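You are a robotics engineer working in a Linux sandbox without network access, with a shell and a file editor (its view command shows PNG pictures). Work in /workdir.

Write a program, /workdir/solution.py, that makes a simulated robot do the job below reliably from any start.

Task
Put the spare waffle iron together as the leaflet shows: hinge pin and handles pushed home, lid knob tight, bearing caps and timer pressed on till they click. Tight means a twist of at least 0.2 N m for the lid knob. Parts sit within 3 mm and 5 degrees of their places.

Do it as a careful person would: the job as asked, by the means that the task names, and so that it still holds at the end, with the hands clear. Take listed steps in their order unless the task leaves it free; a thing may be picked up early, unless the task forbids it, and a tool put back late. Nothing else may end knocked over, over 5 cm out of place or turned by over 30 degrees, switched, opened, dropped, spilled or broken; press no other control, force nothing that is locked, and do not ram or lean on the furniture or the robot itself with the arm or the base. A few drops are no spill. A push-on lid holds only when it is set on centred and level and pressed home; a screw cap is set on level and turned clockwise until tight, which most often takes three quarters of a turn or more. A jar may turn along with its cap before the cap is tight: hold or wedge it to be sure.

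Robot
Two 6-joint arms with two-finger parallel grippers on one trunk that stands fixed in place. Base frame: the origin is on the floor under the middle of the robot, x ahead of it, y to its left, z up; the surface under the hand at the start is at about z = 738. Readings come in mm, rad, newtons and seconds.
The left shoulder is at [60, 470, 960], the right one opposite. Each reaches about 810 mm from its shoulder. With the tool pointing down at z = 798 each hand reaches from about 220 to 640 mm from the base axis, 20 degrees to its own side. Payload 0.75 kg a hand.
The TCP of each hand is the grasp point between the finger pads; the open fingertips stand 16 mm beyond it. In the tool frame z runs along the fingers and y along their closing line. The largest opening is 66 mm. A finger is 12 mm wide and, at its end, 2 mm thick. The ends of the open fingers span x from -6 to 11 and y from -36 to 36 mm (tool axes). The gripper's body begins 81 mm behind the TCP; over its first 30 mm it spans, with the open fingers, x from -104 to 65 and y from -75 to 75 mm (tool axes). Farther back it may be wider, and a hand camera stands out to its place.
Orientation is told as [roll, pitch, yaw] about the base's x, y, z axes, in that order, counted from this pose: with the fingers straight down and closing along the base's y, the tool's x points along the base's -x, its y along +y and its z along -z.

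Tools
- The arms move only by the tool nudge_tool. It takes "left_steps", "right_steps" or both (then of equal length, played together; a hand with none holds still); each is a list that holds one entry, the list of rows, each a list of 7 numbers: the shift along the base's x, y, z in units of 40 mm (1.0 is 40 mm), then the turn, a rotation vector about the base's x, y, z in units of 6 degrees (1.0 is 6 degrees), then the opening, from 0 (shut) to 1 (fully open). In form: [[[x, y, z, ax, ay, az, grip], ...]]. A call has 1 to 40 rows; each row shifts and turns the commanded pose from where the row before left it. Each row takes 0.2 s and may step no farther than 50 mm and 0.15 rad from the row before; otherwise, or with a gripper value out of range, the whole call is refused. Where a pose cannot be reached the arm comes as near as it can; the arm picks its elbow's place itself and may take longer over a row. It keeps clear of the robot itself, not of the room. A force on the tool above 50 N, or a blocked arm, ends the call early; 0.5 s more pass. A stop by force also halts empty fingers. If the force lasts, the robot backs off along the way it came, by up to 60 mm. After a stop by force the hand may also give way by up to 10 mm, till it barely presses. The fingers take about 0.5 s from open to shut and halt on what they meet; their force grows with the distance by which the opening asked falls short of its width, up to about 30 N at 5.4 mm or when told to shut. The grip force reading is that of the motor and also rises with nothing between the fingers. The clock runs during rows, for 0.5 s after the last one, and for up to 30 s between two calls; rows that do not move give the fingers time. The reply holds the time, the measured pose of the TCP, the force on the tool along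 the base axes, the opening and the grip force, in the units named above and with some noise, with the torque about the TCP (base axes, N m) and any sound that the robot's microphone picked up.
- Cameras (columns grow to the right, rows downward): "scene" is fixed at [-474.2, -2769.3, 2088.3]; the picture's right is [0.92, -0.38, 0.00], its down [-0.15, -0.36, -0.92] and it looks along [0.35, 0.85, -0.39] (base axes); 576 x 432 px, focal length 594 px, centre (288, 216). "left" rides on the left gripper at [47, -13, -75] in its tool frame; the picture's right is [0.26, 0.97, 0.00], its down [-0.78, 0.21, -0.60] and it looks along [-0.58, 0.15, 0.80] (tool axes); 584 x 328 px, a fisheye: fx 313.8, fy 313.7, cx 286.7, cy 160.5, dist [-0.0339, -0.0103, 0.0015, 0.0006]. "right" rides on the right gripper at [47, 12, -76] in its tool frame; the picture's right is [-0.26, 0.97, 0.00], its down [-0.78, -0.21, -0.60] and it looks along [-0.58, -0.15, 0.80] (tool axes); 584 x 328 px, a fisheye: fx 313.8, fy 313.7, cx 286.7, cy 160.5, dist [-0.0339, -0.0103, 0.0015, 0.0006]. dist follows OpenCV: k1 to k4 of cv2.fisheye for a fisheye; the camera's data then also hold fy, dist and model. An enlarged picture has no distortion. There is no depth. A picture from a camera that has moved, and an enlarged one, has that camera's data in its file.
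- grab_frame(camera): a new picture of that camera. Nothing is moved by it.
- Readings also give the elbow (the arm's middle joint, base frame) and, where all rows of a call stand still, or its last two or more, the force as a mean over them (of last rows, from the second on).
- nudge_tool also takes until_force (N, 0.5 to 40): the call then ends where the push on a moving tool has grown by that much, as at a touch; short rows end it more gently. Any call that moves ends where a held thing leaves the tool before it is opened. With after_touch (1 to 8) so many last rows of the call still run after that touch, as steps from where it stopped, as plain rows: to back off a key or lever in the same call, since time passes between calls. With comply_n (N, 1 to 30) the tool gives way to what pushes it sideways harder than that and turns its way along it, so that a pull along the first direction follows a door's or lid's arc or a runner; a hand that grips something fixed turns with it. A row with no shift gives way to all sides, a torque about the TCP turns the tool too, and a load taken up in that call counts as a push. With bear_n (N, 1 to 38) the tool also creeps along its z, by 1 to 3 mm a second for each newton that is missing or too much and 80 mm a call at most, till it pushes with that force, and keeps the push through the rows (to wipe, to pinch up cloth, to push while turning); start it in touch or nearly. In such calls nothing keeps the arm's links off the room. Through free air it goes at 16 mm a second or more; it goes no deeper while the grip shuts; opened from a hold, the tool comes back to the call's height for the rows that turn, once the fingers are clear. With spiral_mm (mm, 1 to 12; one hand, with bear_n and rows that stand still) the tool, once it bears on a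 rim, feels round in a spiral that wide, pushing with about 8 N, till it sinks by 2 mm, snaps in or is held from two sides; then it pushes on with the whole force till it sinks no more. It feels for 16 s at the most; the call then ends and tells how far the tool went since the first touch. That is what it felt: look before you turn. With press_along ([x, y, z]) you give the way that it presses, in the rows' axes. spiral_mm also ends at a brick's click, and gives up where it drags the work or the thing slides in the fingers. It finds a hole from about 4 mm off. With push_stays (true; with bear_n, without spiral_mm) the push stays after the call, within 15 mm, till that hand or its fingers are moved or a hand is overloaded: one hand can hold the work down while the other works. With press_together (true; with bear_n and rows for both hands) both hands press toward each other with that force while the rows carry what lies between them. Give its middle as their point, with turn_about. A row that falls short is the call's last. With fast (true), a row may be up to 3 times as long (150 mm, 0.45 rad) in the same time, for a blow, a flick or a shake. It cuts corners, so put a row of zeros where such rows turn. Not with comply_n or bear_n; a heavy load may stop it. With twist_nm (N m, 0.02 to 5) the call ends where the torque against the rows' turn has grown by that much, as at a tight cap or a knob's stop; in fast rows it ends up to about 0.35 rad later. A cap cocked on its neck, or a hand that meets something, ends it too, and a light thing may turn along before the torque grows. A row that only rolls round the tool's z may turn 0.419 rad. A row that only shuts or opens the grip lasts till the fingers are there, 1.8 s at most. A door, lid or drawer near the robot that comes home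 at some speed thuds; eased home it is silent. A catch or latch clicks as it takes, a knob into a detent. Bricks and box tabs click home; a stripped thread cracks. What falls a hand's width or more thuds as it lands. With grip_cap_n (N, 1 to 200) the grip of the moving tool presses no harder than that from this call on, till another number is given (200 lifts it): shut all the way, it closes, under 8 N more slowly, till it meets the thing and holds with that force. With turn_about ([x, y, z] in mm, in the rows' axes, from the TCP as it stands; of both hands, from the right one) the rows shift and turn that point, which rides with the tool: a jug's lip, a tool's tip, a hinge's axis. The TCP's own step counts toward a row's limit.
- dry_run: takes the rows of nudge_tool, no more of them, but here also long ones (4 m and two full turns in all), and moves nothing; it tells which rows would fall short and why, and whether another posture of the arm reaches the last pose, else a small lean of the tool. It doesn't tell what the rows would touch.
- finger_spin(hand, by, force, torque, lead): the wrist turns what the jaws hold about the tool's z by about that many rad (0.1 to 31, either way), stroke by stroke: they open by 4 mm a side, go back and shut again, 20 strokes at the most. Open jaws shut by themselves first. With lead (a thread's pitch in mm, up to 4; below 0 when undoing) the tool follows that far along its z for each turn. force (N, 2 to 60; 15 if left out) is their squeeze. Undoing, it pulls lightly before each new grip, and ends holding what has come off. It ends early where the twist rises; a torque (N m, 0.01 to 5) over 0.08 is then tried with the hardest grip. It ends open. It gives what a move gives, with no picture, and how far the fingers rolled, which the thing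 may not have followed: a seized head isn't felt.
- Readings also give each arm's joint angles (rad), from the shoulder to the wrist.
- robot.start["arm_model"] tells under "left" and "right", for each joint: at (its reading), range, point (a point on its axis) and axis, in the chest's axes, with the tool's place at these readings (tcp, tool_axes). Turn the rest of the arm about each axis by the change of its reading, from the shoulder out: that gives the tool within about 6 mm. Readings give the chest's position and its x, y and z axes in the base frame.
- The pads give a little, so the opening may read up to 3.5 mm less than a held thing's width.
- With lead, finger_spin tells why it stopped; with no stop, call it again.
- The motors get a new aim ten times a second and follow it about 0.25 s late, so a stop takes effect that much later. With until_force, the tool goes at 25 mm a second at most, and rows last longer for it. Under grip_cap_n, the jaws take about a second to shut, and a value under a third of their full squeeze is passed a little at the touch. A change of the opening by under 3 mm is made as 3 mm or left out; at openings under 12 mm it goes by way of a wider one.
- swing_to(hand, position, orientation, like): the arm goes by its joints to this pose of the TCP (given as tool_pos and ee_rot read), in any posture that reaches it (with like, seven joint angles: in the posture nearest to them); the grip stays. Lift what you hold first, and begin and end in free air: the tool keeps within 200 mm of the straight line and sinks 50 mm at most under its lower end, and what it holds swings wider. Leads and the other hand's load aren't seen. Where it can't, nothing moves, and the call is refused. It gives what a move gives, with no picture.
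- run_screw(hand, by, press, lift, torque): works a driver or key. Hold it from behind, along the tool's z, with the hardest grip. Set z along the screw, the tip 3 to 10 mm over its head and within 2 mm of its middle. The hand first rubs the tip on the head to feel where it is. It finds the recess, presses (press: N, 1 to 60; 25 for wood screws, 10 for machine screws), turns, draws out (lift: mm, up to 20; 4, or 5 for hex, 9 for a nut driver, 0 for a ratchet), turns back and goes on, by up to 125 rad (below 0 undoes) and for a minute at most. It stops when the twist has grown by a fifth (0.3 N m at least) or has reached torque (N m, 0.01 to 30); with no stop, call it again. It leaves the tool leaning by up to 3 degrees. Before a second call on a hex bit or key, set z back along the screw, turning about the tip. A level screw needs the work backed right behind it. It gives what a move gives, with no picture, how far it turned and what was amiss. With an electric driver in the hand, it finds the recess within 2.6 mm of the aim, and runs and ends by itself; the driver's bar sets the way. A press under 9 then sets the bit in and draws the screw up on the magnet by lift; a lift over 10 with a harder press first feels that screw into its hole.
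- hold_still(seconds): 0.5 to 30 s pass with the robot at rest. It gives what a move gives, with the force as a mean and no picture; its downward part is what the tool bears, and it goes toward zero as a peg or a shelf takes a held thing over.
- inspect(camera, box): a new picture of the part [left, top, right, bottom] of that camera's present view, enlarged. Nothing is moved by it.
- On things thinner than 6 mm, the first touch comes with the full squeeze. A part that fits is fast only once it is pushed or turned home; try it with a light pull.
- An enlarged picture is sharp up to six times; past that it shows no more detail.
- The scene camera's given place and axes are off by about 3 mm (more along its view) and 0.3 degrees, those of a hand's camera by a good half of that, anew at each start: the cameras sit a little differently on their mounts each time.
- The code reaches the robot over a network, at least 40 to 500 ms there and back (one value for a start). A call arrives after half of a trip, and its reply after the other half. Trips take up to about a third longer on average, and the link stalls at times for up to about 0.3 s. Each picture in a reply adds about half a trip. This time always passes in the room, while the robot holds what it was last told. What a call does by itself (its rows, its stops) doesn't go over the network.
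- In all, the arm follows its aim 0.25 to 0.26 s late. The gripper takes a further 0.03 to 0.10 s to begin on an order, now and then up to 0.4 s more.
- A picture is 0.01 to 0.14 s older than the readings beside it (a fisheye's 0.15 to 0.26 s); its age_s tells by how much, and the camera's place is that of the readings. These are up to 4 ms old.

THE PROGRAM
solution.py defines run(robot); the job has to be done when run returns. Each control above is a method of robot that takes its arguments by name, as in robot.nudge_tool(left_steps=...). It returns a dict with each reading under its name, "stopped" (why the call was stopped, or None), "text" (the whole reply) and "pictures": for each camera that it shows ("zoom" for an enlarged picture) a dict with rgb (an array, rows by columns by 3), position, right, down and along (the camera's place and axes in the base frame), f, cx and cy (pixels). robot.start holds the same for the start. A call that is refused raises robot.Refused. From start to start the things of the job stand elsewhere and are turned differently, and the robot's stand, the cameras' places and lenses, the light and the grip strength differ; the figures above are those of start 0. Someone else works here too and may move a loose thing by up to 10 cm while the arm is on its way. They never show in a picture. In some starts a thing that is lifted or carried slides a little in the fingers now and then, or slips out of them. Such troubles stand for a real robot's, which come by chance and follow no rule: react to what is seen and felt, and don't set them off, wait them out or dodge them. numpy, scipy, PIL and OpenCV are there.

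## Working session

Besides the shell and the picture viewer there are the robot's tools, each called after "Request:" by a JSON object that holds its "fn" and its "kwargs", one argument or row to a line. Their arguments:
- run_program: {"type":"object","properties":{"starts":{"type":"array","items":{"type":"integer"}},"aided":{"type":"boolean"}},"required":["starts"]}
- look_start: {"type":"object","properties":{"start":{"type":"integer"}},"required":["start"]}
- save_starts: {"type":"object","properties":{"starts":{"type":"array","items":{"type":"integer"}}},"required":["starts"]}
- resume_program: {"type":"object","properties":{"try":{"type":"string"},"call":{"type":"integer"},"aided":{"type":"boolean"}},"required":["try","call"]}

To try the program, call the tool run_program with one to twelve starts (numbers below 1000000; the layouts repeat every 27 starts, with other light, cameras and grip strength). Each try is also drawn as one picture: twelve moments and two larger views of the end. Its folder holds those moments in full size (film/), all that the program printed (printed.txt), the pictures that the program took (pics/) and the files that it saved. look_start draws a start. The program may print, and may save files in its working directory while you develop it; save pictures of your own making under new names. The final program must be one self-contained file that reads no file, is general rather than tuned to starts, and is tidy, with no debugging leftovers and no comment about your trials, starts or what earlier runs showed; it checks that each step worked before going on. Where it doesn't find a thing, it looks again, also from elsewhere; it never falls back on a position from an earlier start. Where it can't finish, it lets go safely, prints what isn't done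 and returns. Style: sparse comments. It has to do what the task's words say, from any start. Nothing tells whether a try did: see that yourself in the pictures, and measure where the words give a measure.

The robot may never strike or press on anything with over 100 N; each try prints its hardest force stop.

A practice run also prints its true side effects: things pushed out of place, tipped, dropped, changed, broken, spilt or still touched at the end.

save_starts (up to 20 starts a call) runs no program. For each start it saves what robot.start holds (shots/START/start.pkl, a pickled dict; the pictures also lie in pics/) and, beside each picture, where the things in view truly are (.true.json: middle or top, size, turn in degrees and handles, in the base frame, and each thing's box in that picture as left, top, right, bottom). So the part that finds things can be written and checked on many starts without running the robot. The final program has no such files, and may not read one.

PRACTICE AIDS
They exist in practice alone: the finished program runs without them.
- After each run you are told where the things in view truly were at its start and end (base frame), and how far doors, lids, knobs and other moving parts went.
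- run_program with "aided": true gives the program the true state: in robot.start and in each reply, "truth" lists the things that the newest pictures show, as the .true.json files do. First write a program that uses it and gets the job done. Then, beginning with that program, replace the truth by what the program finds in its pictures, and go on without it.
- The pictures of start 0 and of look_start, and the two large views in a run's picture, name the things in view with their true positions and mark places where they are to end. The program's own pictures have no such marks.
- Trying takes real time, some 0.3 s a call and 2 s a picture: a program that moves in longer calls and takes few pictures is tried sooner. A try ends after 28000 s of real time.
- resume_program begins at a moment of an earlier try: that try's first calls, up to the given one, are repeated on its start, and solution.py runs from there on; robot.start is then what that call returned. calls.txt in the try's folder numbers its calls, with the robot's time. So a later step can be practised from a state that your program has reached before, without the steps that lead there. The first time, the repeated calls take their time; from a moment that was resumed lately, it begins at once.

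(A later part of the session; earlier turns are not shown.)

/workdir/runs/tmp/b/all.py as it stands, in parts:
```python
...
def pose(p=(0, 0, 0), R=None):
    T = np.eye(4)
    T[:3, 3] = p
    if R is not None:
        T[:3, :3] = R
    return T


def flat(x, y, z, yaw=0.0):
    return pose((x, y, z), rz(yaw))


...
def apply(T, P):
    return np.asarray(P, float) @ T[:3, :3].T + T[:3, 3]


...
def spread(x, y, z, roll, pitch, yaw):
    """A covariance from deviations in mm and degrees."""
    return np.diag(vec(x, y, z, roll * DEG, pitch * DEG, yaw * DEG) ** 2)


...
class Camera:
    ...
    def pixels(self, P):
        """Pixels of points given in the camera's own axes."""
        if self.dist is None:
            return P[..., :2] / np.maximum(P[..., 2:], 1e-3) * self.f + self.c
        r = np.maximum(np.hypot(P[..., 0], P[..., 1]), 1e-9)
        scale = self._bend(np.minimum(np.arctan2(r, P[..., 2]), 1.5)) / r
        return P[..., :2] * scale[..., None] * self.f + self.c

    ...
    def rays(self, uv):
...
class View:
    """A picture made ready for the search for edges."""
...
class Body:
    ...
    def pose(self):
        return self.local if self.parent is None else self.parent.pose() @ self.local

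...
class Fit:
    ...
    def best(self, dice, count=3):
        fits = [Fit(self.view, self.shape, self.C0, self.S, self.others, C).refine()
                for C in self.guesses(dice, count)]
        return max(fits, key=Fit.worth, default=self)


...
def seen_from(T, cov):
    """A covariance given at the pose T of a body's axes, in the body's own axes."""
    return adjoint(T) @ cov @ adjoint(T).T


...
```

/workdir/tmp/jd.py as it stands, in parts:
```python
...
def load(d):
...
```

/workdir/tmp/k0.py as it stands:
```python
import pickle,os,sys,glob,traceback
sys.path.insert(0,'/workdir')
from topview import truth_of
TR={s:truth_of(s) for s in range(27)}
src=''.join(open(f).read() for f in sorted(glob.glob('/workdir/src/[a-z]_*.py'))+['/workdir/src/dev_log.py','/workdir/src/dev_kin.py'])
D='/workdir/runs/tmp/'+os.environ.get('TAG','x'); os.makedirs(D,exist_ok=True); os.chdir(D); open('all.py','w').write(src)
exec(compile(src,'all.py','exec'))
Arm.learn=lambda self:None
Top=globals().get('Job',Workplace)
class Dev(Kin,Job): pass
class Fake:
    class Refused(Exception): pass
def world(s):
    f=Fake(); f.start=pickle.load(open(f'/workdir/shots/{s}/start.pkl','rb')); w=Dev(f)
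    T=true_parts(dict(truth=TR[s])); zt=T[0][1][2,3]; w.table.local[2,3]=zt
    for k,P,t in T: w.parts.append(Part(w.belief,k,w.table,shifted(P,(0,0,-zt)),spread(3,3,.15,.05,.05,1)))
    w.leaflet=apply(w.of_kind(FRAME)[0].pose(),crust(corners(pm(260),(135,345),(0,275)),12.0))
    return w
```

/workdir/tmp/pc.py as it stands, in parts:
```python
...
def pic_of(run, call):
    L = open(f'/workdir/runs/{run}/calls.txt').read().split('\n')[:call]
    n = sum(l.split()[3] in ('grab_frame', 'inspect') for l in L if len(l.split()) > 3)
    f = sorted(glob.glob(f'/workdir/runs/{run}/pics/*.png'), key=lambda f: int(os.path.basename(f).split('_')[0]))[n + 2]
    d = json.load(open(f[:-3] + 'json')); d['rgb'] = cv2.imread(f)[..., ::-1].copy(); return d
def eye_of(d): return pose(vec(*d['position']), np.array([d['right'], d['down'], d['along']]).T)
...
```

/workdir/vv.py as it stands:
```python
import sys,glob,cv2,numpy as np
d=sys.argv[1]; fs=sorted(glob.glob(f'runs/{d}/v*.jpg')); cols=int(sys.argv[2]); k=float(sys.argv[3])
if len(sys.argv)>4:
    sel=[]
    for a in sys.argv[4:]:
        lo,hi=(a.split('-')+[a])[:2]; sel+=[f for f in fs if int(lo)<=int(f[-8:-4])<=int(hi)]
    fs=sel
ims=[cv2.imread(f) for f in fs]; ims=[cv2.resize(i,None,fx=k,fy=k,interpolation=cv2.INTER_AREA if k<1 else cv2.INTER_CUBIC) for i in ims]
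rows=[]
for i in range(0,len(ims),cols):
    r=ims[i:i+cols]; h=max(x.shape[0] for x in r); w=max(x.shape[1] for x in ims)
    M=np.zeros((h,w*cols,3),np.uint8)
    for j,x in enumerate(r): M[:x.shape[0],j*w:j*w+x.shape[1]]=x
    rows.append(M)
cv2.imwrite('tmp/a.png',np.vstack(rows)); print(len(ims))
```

```bash
cd /workdir; cat src/i_survey.py
```

```text
# ---------------------------------------------------------------- looking over the table

LARGE = (FRAME, EARED, BOSSED, LID, HOUSING, PAN)
SMALL = (BLOCK, HANDLE, PIN, TIMER, CAP, KNOB)
PAIRS = (BLOCK, HANDLE, CAP)
LOOKS = {"right": ((400, -560), (690, -620), (640, -360), (590, -150), (380, -260), (380, -80)),
         "left": ((400, 260), (680, 380), (630, 140), (560, -80), (380, -20))}
MIDDLES = ((600, -150), (660, -230), (560, -60), (700, -80), (500, -260), (450, -100), (600, 80), (600, -400))
STENCILS = {}


def mouth_shape():
    s = Shape(1.0)
    s.prism(rectangle(pm(8), pm(6.1, 10))[::-1], (-35.6, 20), "x", caps=(CREASE, None), sides=False)
    return s.done()


MOUTH = mouth_shape()


def telltale(kind, X):
    """The edges that tell a part from one that is much like it, or from itself turned round."""
    x, y, z = X.T
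    return {EARED: abs(y) > 88, HOUSING: (z > 28) | (x > 182), PAN: z > 17, LID: abs(x) > 97,
            KNOB: (z > 16) | (z < 1)}.get(kind, z > 16)


def by_pieces(fit, kind):
    """For each third of a part and for its telltale: the share that is in view, and how much of that fits."""
    eye = inv(fit.C)[:3, 3]
    X, seen, _ = fit.shape.facing(eye)
    seen[seen] = ~fit.shape.hides(X[seen], eye)
    along = X[:, np.ptp(X[:, :2], axis=0).argmax()]
    third = np.digitize(along, np.percentile(along[seen], (33, 67)))
    pieces = np.array([third == 0, third == 1, third == 2, telltale(kind, X)])
    t = fit.trace(9999)
    if len(t.uv) < 12:
        return np.zeros((2, 4))
    t.search(4)
    trust = t.pull(fit.C, max(1.0, 0.25 * fit.view.cam.f[0] / np.linalg.norm(eye)))[1]
    shown = pieces[:, t.index].sum(1)
    return shown / (pieces[:, seen].sum(1) + 1e-9), pieces[:, t.index] @ trust / (shown + 1e-9)


class Trial:
    """A kind of part tried at a place in a view."""

    def __init__(self, kind, local, fit, bar):
        self.kind, self.local, self.fit, self.rank, self.good = kind, local, fit, 0.0, False
        if fit.shown > (60 if kind in LARGE else 10) and fit.strain < 30:
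            shares, fits = by_pieces(fit, kind)
            worth = fit.worth() - max(0.0, 0.5 - tint(fit.view, kind, fit.C))
            self.rank = worth + 0.4 * (fits[3] - 0.5) * (shares[3] > 0.2) - 0.12 * (kind in (PAN, BOSSED))
            self.good = worth > bar and fits.min() > 0.35 and shares.min() > (0.4 if kind in LARGE else 0.7)


class Finder(Rig):
    def __init__(self, robot):
        super().__init__(robot)
        self.probe = Part(self.belief, KNOB, self.table, np.eye(4), np.zeros((6, 6)))
        self.turn, self.leads, self.handled, self.dropped = 0, [], [], []

    def of_kind(self, kind):
        return [p for p in self.parts if p.kind is kind]

    def missing(self):
        return [k for k in LARGE + SMALL if len(self.of_kind(k)) < 1 + (k in PAIRS)]

    def unexplained(self, view, claimed=()):
        """The pixels that show no known thing."""
        back, other = inv(view.arm.eye.pose()), self.other(view.arm)
        covered = np.zeros(view.free.shape, np.uint8)
        clouds = [(apply(p.pose(), p.kind.coarse), 7) for p in self.parts] + [(P, 7) for P in claimed] + [
            (self.leaflet, 11), (apply(other.pose(), hand_points(66)), 15), (other.limbs(), 45)]
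        for P, radius in clouds:
            P = apply(back, P)
            P = P[P[:, 2] > 20]
            sizes = radius * view.cam.f[0] / np.linalg.norm(P, axis=1)
            for uv, size in zip(view.cam.pixels(P).round().astype(int).tolist(), sizes.round().astype(int).tolist()):
                cv2.circle(covered, uv, size, 1, -1)
        return covered == 0

    def candidates(self, view, kind, free):
        if kind not in STENCILS:
            STENCILS[kind] = [(rest, Stencil(kind, rest)) for rest in [UPRIGHT] + toppled(kind)]
        eye, found = inv(self.table.pose()) @ view.arm.eye.pose(), []
        low, high = np.maximum(eye[:2, 3] - 430, (260 if kind in LARGE else 200, -860)), np.minimum(eye[:2, 3] + 430, (880, 620))
        for rest, stencil in STENCILS[kind][:None if self.turn or kind in self.handled else 1]:
            sweep = Sweep(view, inv(eye), stencil, low, high, free)
            found += [(score, [T @ rest for T in poses])
                      for score, poses in sweep.places(kind.turns if abs(rest[2, 2]) > 0.5 else 1, 2 if kind in LARGE else 3)]
        return [(score, poses) for score, poses in found if np.linalg.norm((poses[0] - eye)[:3, 3]) < 600]

    def anywhere(self, kind, local):
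        """How little is known of a part's pose at first; a large one that was dropped may lean on something."""
        return lying(local, 60, 30) + spread(0, 0, 8, 5, 5, 0) * (kind in LARGE and kind in self.dropped)

    def trial(self, view, kind, local, leeway):
        probe = self.probe
        probe.kind, probe.shape = kind, kind.shape
        probe.put(self.table, local, self.anywhere(kind, local))
        wide = self.expect(view, probe)
        sight, up = unit(kind.shape.middle - inv(wide.C0)[:3, 3]), local[2, :3]
        pinned = np.zeros((6, 6))
        pinned[:3, :3] = (np.eye(3) - np.outer(sight, sight)) / leeway ** 2
        pinned[3:, 3:] = np.outer(up, up) * (kind.shape.size / leeway) ** 2
        S = np.linalg.inv(np.linalg.inv(wide.S) + pinned)
        wide.C = Fit(view, kind.shape, wide.C0, (S + S.T) / 2, wide.others).best(self.belief.dice).C
        return Trial(kind, local, wide.refine(), 0.58 - 0.04 * self.turn)

    def adopt(self, trial):
        kind, local, fit, view = trial.kind, trial.local, trial.fit, trial.fit.view
        part = next((p for p in self.lost if p.kind is kind), None)
        if part is None:
            part = Part(self.belief, kind, self.table, local, self.anywhere(kind, local))
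        else:
            self.lost.remove(part)
            part.put(self.table, local, self.anywhere(kind, local))
        self.belief.take(view.arm.eye, part, fit)
        part.trust, part.sense = 1, 0.0
        self.parts.append(part)
        self.record(view, part, fit, True)
        self.check_ends(view, part)

    def crowded(self, kind, local):
        P = apply(self.table.pose() @ local, kind.coarse)
        return any((nearest(cKDTree(apply(p.pose(), p.kind.coarse)[:, :2]), P[:, :2], 6) < 6).mean() > 0.2
                   for p in self.parts if p.parent is self.table)

    def find_large(self, view):
        """The best fit goes first; one that is too little in view is not taken, but keeps others off its place."""
        free, claimed = self.unexplained(view), []
        hints = [(kind, view.arm.eye.pose(), self.table.pose() @ T) for kind in self.missing() if kind in LARGE
                 for score, poses in self.candidates(view, kind, free) if score > 0.2 for T in poses]
        while hints:
            trials = [self.trial(view, kind, self.sighted_anew(view, eye, T), 5.0) for kind, eye, T in hints]
            self.noted(view, trials)
            best = max(trials, key=lambda t: t.rank)
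            if best.good:
                self.adopt(best)
            elif best.rank > 0.55:
                claimed.append(apply(view.arm.eye.pose() @ best.fit.C, best.kind.coarse))
                self.follow_up(best)
            hints = [h for h, t in zip(hints, trials) if t.rank > 0.35 and t.kind in self.missing()
                     and t is not best and (gap(t.local, best.local)[0] > 100 or best.rank < 0.55 and not best.good)]
        return claimed

    def sighted_anew(self, view, eye, T):
        """The place on the table that a view shows where it showed T, when its camera was thought to be at eye."""
        now = inv(self.table.pose()) @ view.arm.eye.pose()
        T = now @ inv(eye) @ T
        return flat(*(now + (T - now) * now[2, 3] / (now - T)[2, 3])[:2, 3], 0, yaw_of(T))

    def find_small(self, view, claimed):
        """Each place that may show a small part is enlarged, and all kinds that come into question are tried on it."""
        free, arm = self.unexplained(view, claimed), view.arm
        hints = [(score, kind, T) for kind in self.missing() if kind in SMALL
                 for score, poses in self.candidates(view, kind, free) if score > 0.45 for T in poses]
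        for _, _, at in sorted(hints, key=lambda h: -h[0]):
            here = [h for h in hints if gap(h[2], at)[0] < 25]
            hints = [h for h in hints if gap(h[2], at)[0] >= 25]
            here = [(kind, T) for _, kind, T in here if kind in self.missing() and not self.crowded(kind, T)]
            if here:
                close = self.picture(arm, apply(self.table.pose() @ at, (0, 0, 15)), 130)
                trials = [self.trial(close, kind, T, 3.0) for kind, T in here]
                self.noted(close, trials)
                best = max(trials, key=lambda t: t.rank)
                if best.good:
                    self.adopt(best)
                else:
                    self.follow_up(best)

    def follow_up(self, trial):
        if trial.rank > 0.68 - 0.06 * self.turn:
            self.leads.append((trial.kind, trial.fit.view.arm.eye.pose() @ trial.fit.C))

    def noted(self, view, trials):
        pass

    def check_ends(self, view, part):
        """A handle is open at one end only; True if it turns out to lie the other way round."""
        if part.kind is not HANDLE:
            return False
        fit, flip = self.expect(view, part), flat(0, 0, 0, np.pi)
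        for k, C in ((1, fit.C), (-1, fit.C @ flip)):
            sight = inv(C)[:3, 3] - (-37, 0, 10)
            pixels = -unit(sight)[0] * 12 * view.cam.f[0] / np.linalg.norm(sight)
            t = Trace(view, MOUTH, C, fit.others)
            if pixels > 9 and len(t.uv) > 35:
                t.search(4)
                shown = t.pull(C, 1.0 + pixels / 30)[1].mean()
                part.sense += k * (shown - 0.52) * min(pixels / 15, 2.0)
                self.noted_end(view, part, k, pixels, shown)
        if part.sense < 0:
            part.sense = -part.sense
            part.put(part.parent, part.local @ flip, spread(1.5, 1.5, 0.5, 0.5, 0.5, 1.5))
            return True
        return False

    def noted_end(self, *a):
        pass

    def measure_all(self, view, but=None, within=420):
        """Checks the parts near the camera; one that is missed in plain view too often counts as lost."""
        eye = view.arm.eye.pose()[:3, 3]
        near = [p for p in self.parts if p is not but and np.linalg.norm(p.centre() - eye) < within]
        for part in sorted(near, key=lambda p: (p.trust < 2, -p.shape.size)):
            if part.trust < 2 and not self.in_plain_view(view, part):
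                continue
            seen = self.measure(view, part, 0.41 if part.trust > 1 else 0.51 - 0.03 * self.turn)
            part.trust = min(3, part.trust + (seen is True) - (seen is False and self.in_plain_view(view, part)))
            if part.trust <= 0 and part.parent is self.table and not part.fitted:
                self.lose(part)

    def scan(self, arm):
        view = self.picture(arm)
        self.measure_all(view, within=640)
        self.find_small(view, self.find_large(view))

    def find_mouth(self, arm, part):
        """Looks at a handle from one of its ends."""
        sideways = lambda T: -abs(unit((T @ arm.eye.local)[:3, 3] - part.centre()) @ part.pose()[:3, 0])
        poses = [T for far in (230, 300, 380) for T in self.viewpoints(arm, part.centre(), far, (45, 35, 55))]
        if self.go_to_any(arm, sorted(poses, key=lambda T: sideways(T) + 0.1 * self.belief.dice.rand())):
            self.measure_all(self.picture(arm))
            close = self.picture(arm, part.centre(), 110)
            if part in self.parts and self.measure(close, part) and self.check_ends(close, part):
                self.measure(close, part)

    def in_plain_view(self, view, part):
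        fit = self.expect(view, part)
        return by_pieces(fit, part.kind)[0].mean() > 0.7 and np.linalg.norm(fit.C[:3, 3]) < 540

    def look_at(self, arm, at, distance):
        at = at + self.belief.dice.randn(3) * (20, 20, 0) * self.turn
        steepness = np.roll((70, 60, 50, 40), -self.turn)
        if self.go_to_any(arm, self.viewpoints(arm, at, distance, steepness, (290, 120))):
            self.scan(arm)

    def spot_frame(self, view):
        known, self.parts = self.parts, []
        trials = [self.trial(view, FRAME, T @ flat(0, 0, 0, np.pi * (T[0, 1] < 0)), 5.0)
                  for _, poses in self.candidates(view, FRAME, view.free) for T in poses]
        self.parts = known
        self.noted(view, trials)
        best = max(trials, key=lambda t: t.rank, default=None)
        if best is None or not best.good:
            return False
        if self.parts:
            fit = self.expect(view, self.parts[0])
            fit.C = best.fit.C
            self.belief.take(view.arm.eye, self.parts[0], fit.refine())
            self.record(view, self.parts[0], fit, True)
            return fit.strain < 25
        self.adopt(best)
        return True

    def view_frame(self, arm, wrists):
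        """Measures the frame with the wrist turned in some ways; returns how often that worked."""
        frame, seen = self.parts[0], 0
        for wrist in wrists:
            self.leaflet = apply(frame.pose(), crust(corners(pm(260), (135, 345), (0, 275)), 12.0))
            rated = [(np.abs(arm.joints(T)[3::2] - wrist).sum() + max(0, far - 480) / 60, T) for far in (400, 480, 560, 640)
                     for T in self.viewpoints(arm, frame.centre(), far, (60, 70, 50, 40))]
            if self.go_to_any(arm, [T for _, T in sorted(rated, key=lambda r: r[0])]):
                seen += bool(self.measure(self.picture(arm), frame, 0.5))
        return seen

    def get_bearings(self, arm):
        """A hand's camera points some degrees off at first; views of the frame from several sides tell how far."""
        before, parts = self.belief.snapshot(), list(self.parts)
        for k, spot in enumerate(MIDDLES):
            self.turn = k // 3
            at = parts[0].centre() + (*np.subtract(spot, MIDDLES[0]) / 3, 0) if parts else apply(self.table.pose(), (*spot, 0))
            steepness = np.roll((70, 60, 50, 40), -self.turn)
            if self.go_to_any(arm, [T for far in (450, 540) for T in self.viewpoints(arm, at, far, steepness, (290, 120))]):
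                if self.spot_frame(self.picture(arm)) and self.view_frame(arm, ((0.5, 1), (-0.5, -1), (0, 0))) > 1:
                    self.parts[0].trust = 3
                    return
            self.belief.restore(before)
            self.parts = list(parts)
        raise Trouble("the frame is not found")

    def survey(self):
        """Looks over the table till each part has been seen twice, in each round from other places."""
        self.handled = [p.kind for p in self.lost]
        arms = self.arms if self.lost and self.lost[0].centre()[1] > 0 else self.arms[::-1]
        for self.turn in range(4):
            for arm in arms:
                mine = lambda T: outreach(arm.hand, T) < outreach(self.other(arm).hand, T)
                self.leads += [(p.kind, p.pose()) for p in self.lost if mine(p.pose()) and not self.turn]
                looks = list(LOOKS[arm.hand])
                for _ in range(16):
                    self.leads = [(k, T) for k, T in self.leads if k in self.missing()]
                    lead = next((k for k, (_, T) in enumerate(self.leads) if mine(T)), None)
                    if lead is not None and (self.lost or not looks):
                        kind, T = self.leads.pop(lead)
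                        self.look_at(arm, apply(T, kind.shape.middle), 300 + kind.shape.size)
                        self.leads = [(k, B) for k, B in self.leads if gap(T, B)[0] > 60]
                    elif looks and self.missing():
                        self.look_at(arm, apply(self.table.pose(), (*looks.pop(0), 0)), 450 - 35 * self.turn)
                for part in list(self.parts):
                    if part in self.parts and part.trust < 2 and mine(part.pose()):
                        self.look_at(arm, part.centre(), 260 + part.shape.size)
                for part in self.of_kind(HANDLE):
                    if part.sense < 0.25 and mine(part.pose()) and not part.fitted:
                        self.find_mouth(arm, part)
                self.rest(arm)
        self.turn = 0
        if self.missing():
            raise Missing("not found: " + ", ".join(kind.name for kind in self.missing()))

    def find_anew(self, part):
        """Forgets how a part lies, as it may have been mistaken for itself turned over or round."""
        self.lose(part)
        self.survey()
```

```bash
cd /workdir; cat > tmp/ends.py <<'E'
import re,glob,numpy as np,pickle
R=[]
for d in sorted(glob.glob('runs/04[2-9]_*')):
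    last=None
    for l in open(d+'/out.txt'):
        m=re.match(r'\s+v(\d+) . handle\s+ok .* (\S+)$',l)
        if m: last=(int(m[1]),float(m[2]))
        m=re.match(r'\s+end v(\d+) k(\S+) px (\S+) shown (\S+)',l)
        if m and last and last[0]==int(m[1]):
            op=(abs(last[1])<90)==(m[2]=='1')
            R.append((d[5:],int(m[1]),op,int(m[3]),float(m[4])))
pickle.dump(R,open('tmp/ends.pkl','wb'))
for op in (True,False):
    for lo,hi in ((0,15),(15,25),(25,40),(40,99)):
        print(op,lo,hi,' '.join('%d'%(100*x) for x in sorted(r[4] for r in R if r[2]==op and lo<=r[3]<hi)))
print([r for r in R if r[3]>15 and (r[4]<0.62 if r[2] else r[4]>0.46)])
E
python tmp/ends.py; rm -f tmp/a.png; python vv.py 049_start26 3 0.7 0041 0070 0142 0145 2055 1297
```

```text
6Traceback (most recent call last):
  File "/workdir/tmp/ends.py", line 5, in <module>
    for l in open(d+'/out.txt'):
             ~~~~^^^^^^^^^^^^^^
FileNotFoundError: [Errno 2] No such file or directory: 'runs/042_start12/out.txt'
```

View /workdir/tmp/a.png

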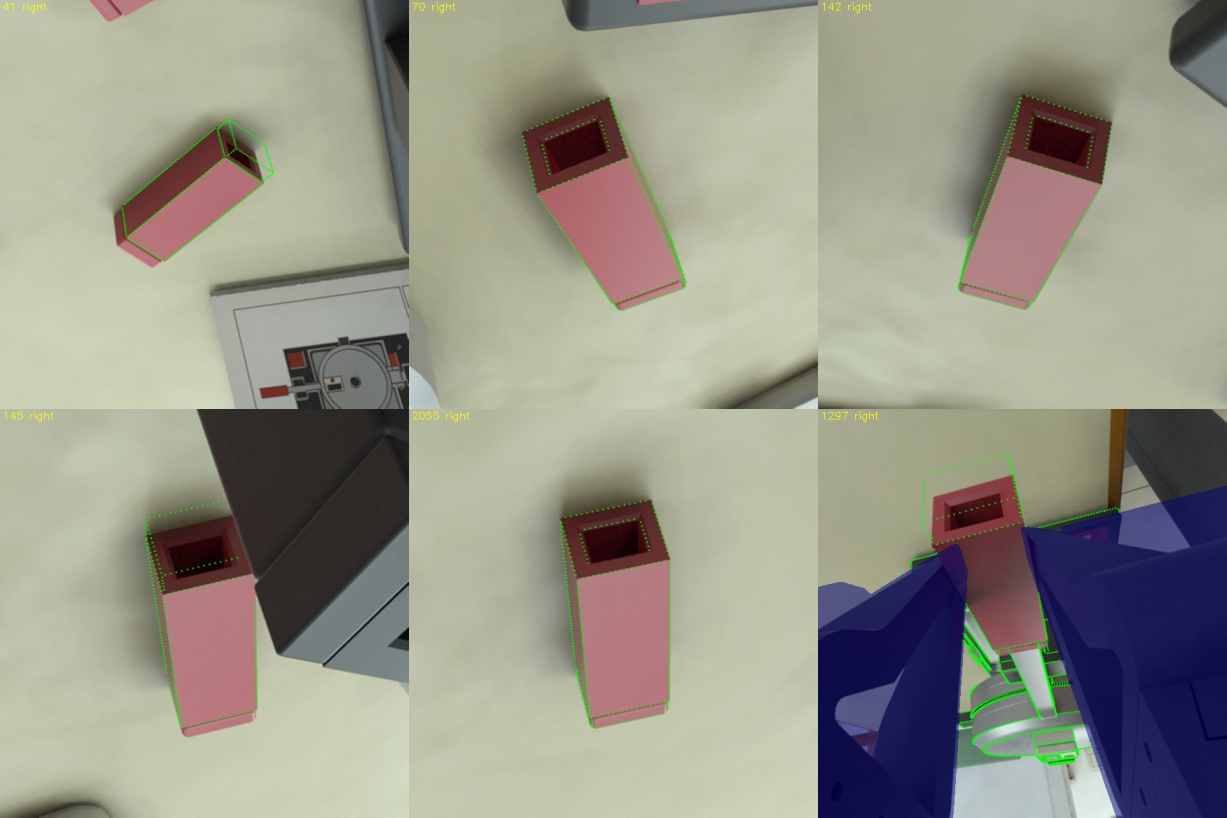

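```bash
cd /workdir; cat src/c_edge.py; sed -n '/^class View/,/^class [A-Z]/p' src/a_core.py | head -60; sed -n '/^def tint/,/^def [a-su-z]/p' src/g_find.py | head -40; cat tmp/pc.py tmp/st.py
```

```text
# ---------------------------------------------------------------- edges in pictures

BINS = 8


class View:
    """A picture made ready for the search for edges."""

    def __init__(self, pic):
        self.cam = Camera(pic)
        self.rgb = self.cam.rgb
        self.size = vec(*self.rgb.shape[1::-1])
        self.img = cv2.GaussianBlur(((self.rgb.astype(np.float32) + 6) / 256) ** 0.8 * 256, (0, 0), 0.8)
        self.free = np.ones(self.rgb.shape[:2], bool)
        grey = self.img.mean(2)
        grain = np.abs(cv2.Laplacian(grey, -1))[self.rgb.max(2) < 250]
        self.floor = max(0.5, 0.9 * float(np.median(grain))) if grain.size else 0.5
        self.maps = {}

    def inside(self, uv):
        ok = ((uv > 2) & (uv < self.size - 3)).all(-1)
        at = np.where(ok[..., None], uv + 0.5, 0).astype(int)
        return ok & self.free[at[..., 1], at[..., 0]]

    def edge_maps(self, spread):
        """For each direction, how near a sharp edge of that direction lies, less the clutter there."""
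        if not self.maps:
            soft = cv2.GaussianBlur(self.img, (0, 0), 0.7)
            gx, gy = cv2.Sobel(soft, -1, 1, 0) / 8, cv2.Sobel(soft, -1, 0, 1) / 8
            xx, yy, xy = (gx * gx).sum(2), (gy * gy).sum(2), (gx * gy).sum(2)
            angle = 0.5 * np.arctan2(2 * xy, xx - yy)
            g = np.sqrt(xx + yy)
            v, u = np.indices(g.shape, np.float32)
            du, dv = np.cos(angle), np.sin(angle)
            beside = {k: cv2.remap(g, u + k * du, v + k * dv, cv2.INTER_LINEAR) for k in (-4, -1, 1, 4)}
            sharp = g - 0.5 * (beside[-4] + beside[4])
            ridge = (g >= beside[-1]) & (g > beside[1]) & (sharp > self.floor) & (sharp > 0.3 * g) & self.free
            self.ridges = [ridge & (np.abs(wrap(angle - k * np.pi / BINS, np.pi)) < 0.3) for k in range(BINS)]
        if spread not in self.maps:
            near = []
            for ridge in self.ridges:
                ridge = ridge.astype(np.float32)
                lines = (ridge > 0) & (cv2.boxFilter(ridge, -1, (7, 7), normalize=False) > 3.5)
                d = cv2.distanceTransform((~lines).astype(np.uint8), cv2.DIST_L2, 3)
                near.append(np.exp(-0.5 * (np.minimum(d, 99) / spread) ** 2))
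            near = np.array(near)
            self.maps[spread] = (near - 0.6 * np.roll(near, BINS // 2, 0)) * self.free
        return self.maps[spread]

    def profiles(self, uv, normal, reach):
        """Offsets and strengths of the sharp edges across each sample."""
        k = np.arange(-reach - 5, reach + 6, dtype=np.float32)
        along = np.stack([normal[:, 1], -normal[:, 0]], 1)
        line = uv[:, None] + k[None, :, None] * normal[:, None]
        cut = 0
        for d in (-2.2, -0.75, 0.75, 2.2):
            m = (line + d * along[:, None]).astype(np.float32)
            cut = cut + cv2.remap(self.img, m[..., 0], m[..., 1], cv2.INTER_LINEAR,
                                  borderMode=cv2.BORDER_REPLICATE) / 4
        g = np.linalg.norm(cut[:, 2:] - cut[:, :-2], axis=2) / 2
        low, mid, high = g[:, 3:-5], g[:, 4:-4], g[:, 5:-3]
        sharp = mid - 0.5 * (np.minimum(g[:, :-8], g[:, 1:-7]) + np.minimum(g[:, 8:], g[:, 7:-1]))
        peak = (mid >= high) & (mid > low) & (sharp > self.floor) & (sharp > 0.3 * mid) & self.inside(line[:, 5:-5])
        offset = k[5:-5] + 0.5 * (low - high) / np.minimum(low - 2 * mid + high, -1e-6)
        return offset, np.where(peak, np.minimum(sharp / (6 * self.floor), 1.0), 0.0)


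class Trace:
    """The edge samples of one shape that a view shows; C is the shape's pose in the camera."""

    def __init__(self, view, shape, C, others=(), most=400):
        self.view = view
        eye = inv(C)[:3, 3]
        X, seen, outline = shape.facing(eye)
        P = apply(C, X)
        seen &= (P[:, 2] > 15) & view.inside(view.cam.pixels(P))
        index = np.flatnonzero(seen)
        index = index[~shape.hides(X[index], eye)]
        for other, O in others:
            back = inv(O)
            index = index[~other.hides(apply(back, P[index]), back[:3, 3], 0.3)]
        if len(index) > most:
            index = index[np.linspace(0, len(index) - 1, most).astype(int)]
        uv = view.cam.pixels(P[index])
        t = view.cam.pixels(apply(C, X[index] + 0.1 * shape.D[index])) - uv
        length = np.linalg.norm(t, axis=1) + 1e-9
        self.index, self.X, self.uv, self.outline = index, X[index], uv, outline[index]
        self.normal = np.stack([-t[:, 1], t[:, 0]], 1) / length[:, None]
        self.weight = shape.weight[index] * np.minimum(length * 10 * shape.step / 4, 1.0)
        self.bin = np.round(np.arctan2(self.normal[:, 1], self.normal[:, 0]) / np.pi * BINS).astype(int) % BINS

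    def search(self, reach):
        self.offset, self.strength = self.view.profiles(self.uv, self.normal, reach)

    def moved(self, C):
        return ((self.view.cam.pixels(apply(C, self.X)) - self.uv) * self.normal).sum(1)

    def slopes(self, C):
        """Change of each sample's offset with a shift and a turn of the shape in its own axes."""
        P = apply(C, self.X)
        uv = self.view.cam.pixels(P)
        g = np.stack([((self.view.cam.pixels(P + 0.01 * e) - uv) * self.normal).sum(1) for e in np.eye(3)], 1)
        g = 100 * g @ C[:3, :3]
        return np.hstack([g, np.cross(self.X, g)])

    def pull(self, C, blur):
        """Distance of each sample to the edge that it most likely belongs to, and the trust in that."""
        d = self.offset - self.moved(C)[:, None]
        w = self.strength * np.exp(-0.5 * (d / blur) ** 2)
        total = w.sum(1)
        return (w * d).sum(1) / (total + 1e-9), total / (total + 0.12)
def tint(view, kind, C):
    """How well the colours in a view agree with a part at C."""
    P = some(kind.skin, 1500)
    uv = view.cam.pixels(apply(C, P))
    shown = view.inside(uv) & ~kind.shape.hides(P, inv(C)[:3, 3], -1.5)
    height = apply(view.arm.eye.pose() @ C, P)[:, 2]
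    shown &= (paint(kind, P) != PLAIN) | (height > height.max() - 4)
    colour, (u, v) = paint(kind, P)[shown], uv[shown].round().astype(int).T
    agree = [min(1.0, colours(view)[c, v, u][colour == c].mean() * (3 if c == GREEN else 1))
             for c in np.unique(colour) if c >= 0 and (colour == c).sum() > 3]
    return np.mean(agree) if agree else 1.0


class Stencil:
    """What a part that rests in a given way shows from above: rows of x, y, level, direction or colour, weight."""

    def __init__(self, kind, rest):
        s, above = kind.shape, apply(inv(rest), (0, 0, 5000))
        X, seen, outline = s.facing(above)
        P, D = apply(rest, X), s.D @ rest[:3, :3].T
        keep = seen & (np.abs(D[:, 2]) < 0.3) & ~s.hides(X, above)
        keep &= (np.maximum(s.A @ rest[2, :3], s.B @ rest[2, :3]) > 0.5) & (P[:, 2] > 3)
        level = lambda z: np.round(z / 6) * 6
        edges = np.c_[P[:, :2], level(P[:, 2]), np.arctan2(D[:, 1], D[:, 0]), 1.0 + outline]
        self.edges = some(edges[keep], 110)
        self.edges[:, 4] /= self.edges[:, 4].sum()
        P, colour = apply(rest, kind.skin), paint(kind, kind.skin)
        keep = (colour >= 0) & ~s.hides(kind.skin, above, -0.8)
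        groups = [some(np.c_[P[:, :2], level(P[:, 2]), colour][keep & (colour == c)], 16) for c in set(colour[keep])]
        self.spots = np.vstack([np.zeros((0, 5))] + [np.c_[g, np.full(len(g), 0.6 / len(g) / len(groups))]
                                                     for g in groups])
        self.reach = np.linalg.norm(self.edges[:, :2], axis=1).max()


class Sweep:
    """Slides a stencil over a view that is laid out on the table, within a rectangle of it."""

    def __init__(self, view, C, stencil, low, high, free):
        self.view, self.C, self.stencil, self.free = view, C, stencil, free
        self.cell = np.clip(stencil.reach / 28, 1.5, 4.0)
exec(open('/workdir/tmp/k0.py').read())
import json
def pic_of(run, call):
    L = open(f'/workdir/runs/{run}/calls.txt').read().split('\n')[:call]
    n = sum(l.split()[3] in ('grab_frame', 'inspect') for l in L if len(l.split()) > 3)
    f = sorted(glob.glob(f'/workdir/runs/{run}/pics/*.png'), key=lambda f: int(os.path.basename(f).split('_')[0]))[n + 2]
    d = json.load(open(f[:-3] + 'json')); d['rgb'] = cv2.imread(f)[..., ::-1].copy(); return d
def eye_of(d): return pose(vec(*d['position']), np.array([d['right'], d['down'], d['along']]).T)
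def hypos(d, kind, uv, zt):
    view = View(d); E = eye_of(d); ray = E[:3, :3] @ view.cam.T[:3, :3].T @ view.cam.rays(uv)
    at = E[:3, 3] + ray * (zt + 14 - E[2, 3]) / ray[2]; dice = np.random.RandomState(0); out = []
    for n, rest in enumerate([UPRIGHT] + toppled(kind)):
        for yaw in (np.arange(0, 360, 20) if kind.turns or abs(rest[2, 2]) < .5 else [0]):
            local = flat(*at[:2], zt, yaw * DEG) @ rest
            S = seen_from(pose(kind.shape.middle, local[:3, :3].T), spread(3, 3, 4, 1.5, 1.5, 7))
            f = Fit(view, kind.shape, inv(E) @ local, S).best(dice); t = Trial(kind, local, f, 0.58)
            out.append((t.rank, n, yaw, t, f))
    return view, sorted(out, key=lambda o: -o[0])
def draw(view, f):
    im = view.rgb.copy()
    for u in f.trace().uv: cv2.circle(im, tuple(np.round(u * 8).astype(int)), 4, (0, 255, 0), -1, cv2.LINE_AA, 3)
    c = f.trace().uv.mean(0).astype(int); c = np.clip(c, 130, view.size - 130).astype(int)
    return cv2.resize(im[c[1]-130:c[1]+130, c[0]-130:c[0]+130, ::-1], (400, 400), interpolation=cv2.INTER_CUBIC)
exec(open('/workdir/tmp/k0.py').read())
import io, base64, zlib
def state(run, name):
    f = sorted(glob.glob(f'/workdir/runs/{run}/state_{name}_*.pkl'), key=lambda f: int(f[:-4].split('_')[-1]))[-1]
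    r = Fake(); r.start = {}
    return load_state(Full, r, base64.b64encode(zlib.compress(open(f,'rb').read(),1)), 0)
```

```bash
cd /workdir; sed -n '/^class Fit/,/^class Bel/p' src/e_belief.py | head -75; sed -i "s#for d in sorted(glob.glob('runs/04\[2-9\]_\*')):#for d in sorted(f[:-8] for f in glob.glob('runs/04[3-9]_*/out.txt')):#" tmp/ends.py; python tmp/ends.py
```

```text
class Fit:
    """The pose C of a shape in a view, from its edges and a prior (C0, S)."""

    def __init__(self, view, shape, C0, S, others=(), start=None):
        self.view, self.shape, self.C0, self.S, self.others = view, shape, C0, S, others
        self.C = C0 if start is None else start
        self.H = np.zeros((6, 6))
        self.match = self.shown = self.strain = 0.0

    def trace(self, most=400):
        return Trace(self.view, self.shape, self.C, self.others, most)

    def guesses(self, dice, count=3):
        """The likeliest poses, by trying many from the prior on the edge maps."""
        t = self.trace(140)
        if len(t.uv) < 12:
            return []
        root = np.linalg.cholesky(self.S)
        P, cam = apply(self.C, t.X), self.view.cam
        flow = np.array([cam.pixels(apply(self.C @ screw(0.01 * e), t.X)) - cam.pixels(P) for e in root.T]) * 100
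        reach = np.sqrt(np.mean(((flow * t.normal).sum(2) ** 2).sum(0)))
        if reach < 1.5:
            return [self.C]
        t.weight /= t.weight.sum()

        def scores(z, blur):
            uv = t.uv.astype(np.float32) + np.tensordot(z.astype(np.float32), flow.astype(np.float32), 1) + 0.5
            u, v = (np.clip(uv[..., k], 0, self.view.size[k] - 1).astype(int) for k in (0, 1))
            return self.view.edge_maps(blur)[t.bin, v, u] @ t.weight - 0.004 * (z * z).sum(1)

        blur = 2 if reach < 5 else 4 if reach < 18 else 7
        z = dice.randn(int(np.clip(60 * reach ** 1.7, 600, 16000)), 6) * 1.3
        z[0] = 0
        score, found = scores(z, blur), []
        across = (flow * t.normal).sum(2)
        metric = (across * t.weight) @ across.T
        jog = np.linalg.cholesky(np.linalg.inv(np.eye(6) + metric / blur ** 2))
        for _ in range(count):
            best = z[score.argmax()]
            score[(((z - best) @ metric) * (z - best)).sum(1) < (1.2 * blur) ** 2] = -9
            for size, fine in ((1.0, blur), (0.6, min(blur, 4)), (0.4, 2), (0.2, 2)):
                near = best + np.vstack([np.zeros(6), dice.randn(300, 6) @ jog.T * size])
                best = near[scores(near, fine).argmax()]
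            found.append(self.C @ screw(root @ best))
        return found

    def refine(self):
        stiff = np.linalg.inv(self.S)
        for reach, blurs in ((8, (2.5, 2.0, 1.6, 1.3)), (4, (1.2, 1.0, 1.0))):
            t = self.trace()
            if len(t.uv) < 12:
                self.match = self.shown = 0.0
                return self
            t.search(reach)
            scale = self.view.cam.f[0] / np.linalg.norm(apply(self.C, t.X), axis=1)
            for blur in blurs:
                d, trust = t.pull(self.C, blur)
                w = trust * t.weight
                w *= min(0.3, 24 / (w.sum() + 1e-9)) / (0.45 ** 2 + (0.22 * scale) ** 2)
                J = t.slopes(self.C)
                self.H = (J.T * w) @ J
                off = unscrew(inv(self.C0) @ self.C)
                self.C = self.C @ screw(np.linalg.solve(self.H + stiff, (J.T * w) @ d - stiff @ off))
        weight = t.weight * np.where(t.outline, 1.0, 0.5)
        self.shown = t.weight.sum()
        self.match = t.pull(self.C, np.maximum(1.0, 0.25 * scale)[:, None])[1] @ weight / weight.sum()
        self.soften(t.X, np.median(scale), stiff)
        return self

    def soften(self, X, scale, stiff):
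        """Allows for the errors that all edges of one view share, and for more if the fit is strained."""
        middle = X.mean(0)
        sight = middle - inv(self.C)[:3, 3]
        radius = max(np.sqrt(((X - middle) ** 2).sum(1).mean()), 5.0)
        error = np.hypot(0.15, 0.25 / scale)
True 0 15 25 39 44 46 53 62
True 15 25 71 72 72 72 73 74 74 74 75 75 79 80
True 25 40 71
True 40 99 46 50 54 55 55 57 57 59 59 60 61 64 64 65 65 66 68 69 72 74 74 74 75 75 76 77 77 78 78 78 79 79 79 79 80 81 81 81 82 82 86
False 0 15 31 35 36
False 15 25 11 19 21 23 24 25 28 32 37 38 48
False 25 40 35 37
False 40 99 9 11 11 11 14 15 15 15 17 19 19 20 21 21 24 24 24 25 26 27 27 28 28 28 28 28 28 30 30 31 33 33 34 34 34 35 38 39 40 40 41
[('044_start14', 498, True, 50, 0.6), ('044_start17', 83, True, 50, 0.46), ('046_start11', 70, True, 52, 0.54), ('046_start11', 88, True, 50, 0.58), ('046_start13', 51, False, 18, 0.48), ('046_start14', 75, True, 51, 0.59), ('046_start17', 76, True, 51, 0.55), ('049_start20', 85, True, 51, 0.58), ('049_start20', 100, True, 51, 0.55), ('049_start25', 80, True, 51, 0.59), ('049_start26', 70, True, 51, 0.61), ('049_start26', 145, True, 50, 0.5)]
```

```bash
cd /workdir; cat > tmp/ends2.py <<'E'
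exec(open('/workdir/tmp/pc.py').read())
import pickle
R=pickle.load(open('/workdir/tmp/ends.pkl','rb'))
HOLE=np.array([(-36.5,y,z) for y in np.linspace(-5.5,5.5,8) for z in np.linspace(6.5,13.5,6)])
RIM=np.array([(-36.8,k*10.3,z) for k in BOTH for z in range(3,18,2)]+[(-36.8,y,10+k*8.2) for k in BOTH for y in range(-9,10,2)])
out=[]
for run,call,op,px,shown in R:
    d=pic_of(run,call); view=View(d); E=eye_of(d); ray=E[:3,:3]@view.cam.T[:3,:3].T@view.cam.rays(view.size/2)
    zt=740
    at=E[:3,3]+ray*(zt+10-E[2,3])/ray[2]; dice=np.random.RandomState(0); fits=[]
    for yaw in range(0,360,20):
        local=flat(*at[:2],zt,yaw*DEG)
        S=seen_from(pose(HANDLE.shape.middle,local[:3,:3].T),spread(3,3,3,3,3,7)); r=local[:3,:3].T@ray; S[:3,:3]+=np.outer(r,r)*400
        fits.append(Fit(view,HANDLE.shape,inv(E)@local,S).best(dice))
    f=max(fits,key=lambda f:f.match)
    g=max((Fit(view,HANDLE.shape,f.C@flat(x,0,0,np.pi),spread(2,.5,.5,.3,.3,1)).best(dice) for x in (0,-7.3)),key=Fit.worth)
    for k,h in ((1,f),(-1,g)):
        s=inv(h.C)[:3,3]-(-37,0,10)
        if s[0]<0:
            b=lambda P:view.rgb.max(2)[tuple(view.cam.pixels(apply(h.C,P)).round().astype(int).T[::-1])].astype(float)
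            out.append((run,call,op,px,(np.percentile(b(HOLE),25)+4)/(np.median(b(RIM))+4),np.median(b(RIM)),k*(f.match-g.match),f.match))
pickle.dump(out,open('/workdir/tmp/ends2.pkl','wb'))
for op in (True,False):
    for lo,hi in ((0,15),(15,25),(25,99)):
        print(op,lo,hi,' '.join('%d'%(100*x) for x in sorted(r[4] for r in out if r[2]==op and lo<=r[3]<hi)))
    print('  dm',' '.join('%d'%(100*x) for x in sorted(r[6] for r in out if r[2]==op)))
print(sorted(int(r[5]) for r in out)[:10])
E
timeout 570 python tmp/ends2.py
```

```text
True 0 15 33 40 45 46 47 83
True 15 25 34 37 37 37 38 39 40 40 41 42 53 117
True 25 99 15 17 17 20 22 23 24 24 25 25 26 27 28 28 28 29 29 30 30 31 31 31 31 31 32 33 34 35 35 35 36 37 38 38 39 43 48 48 50 50 52 53
  dm -3 -3 -3 0 0 0 0 0 0 2 2 3 4 4 4 5 5 5 6 6 6 6 6 6 6 7 7 7 7 8 8 8 8 8 8 8 8 8 8 8 8 9 9 10 10 10 10 10 10 10 11 11 11 11 11 11 11 12 13 15
False 0 15 95 96 165
False 15 25 84 89 91 91 92 92 94 95 97 97 97
False 25 99 89 89 91 92 93 93 93 93 93 93 94 94 94 95 95 95 95 95 96 96 96 96 97 97 97 98 98 99 99 99 99 100 101 101 101 102 102 103 104 104 104 105 106
  dm -17 -16 -15 -15 -15 -15 -14 -14 -13 -13 -13 -13 -12 -12 -12 -12 -12 -12 -11 -11 -11 -11 -11 -11 -11 -11 -11 -10 -10 -10 -10 -10 -10 -10 -10 -10 -10 -9 -9 -9 -8 -8 -8 -8 -8 -7 -6 -6 -6 -6 -6 -6 -5 -5 -4 -3 0
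[30, 36, 40, 44, 46, 48, 48, 49, 50, 50]
```

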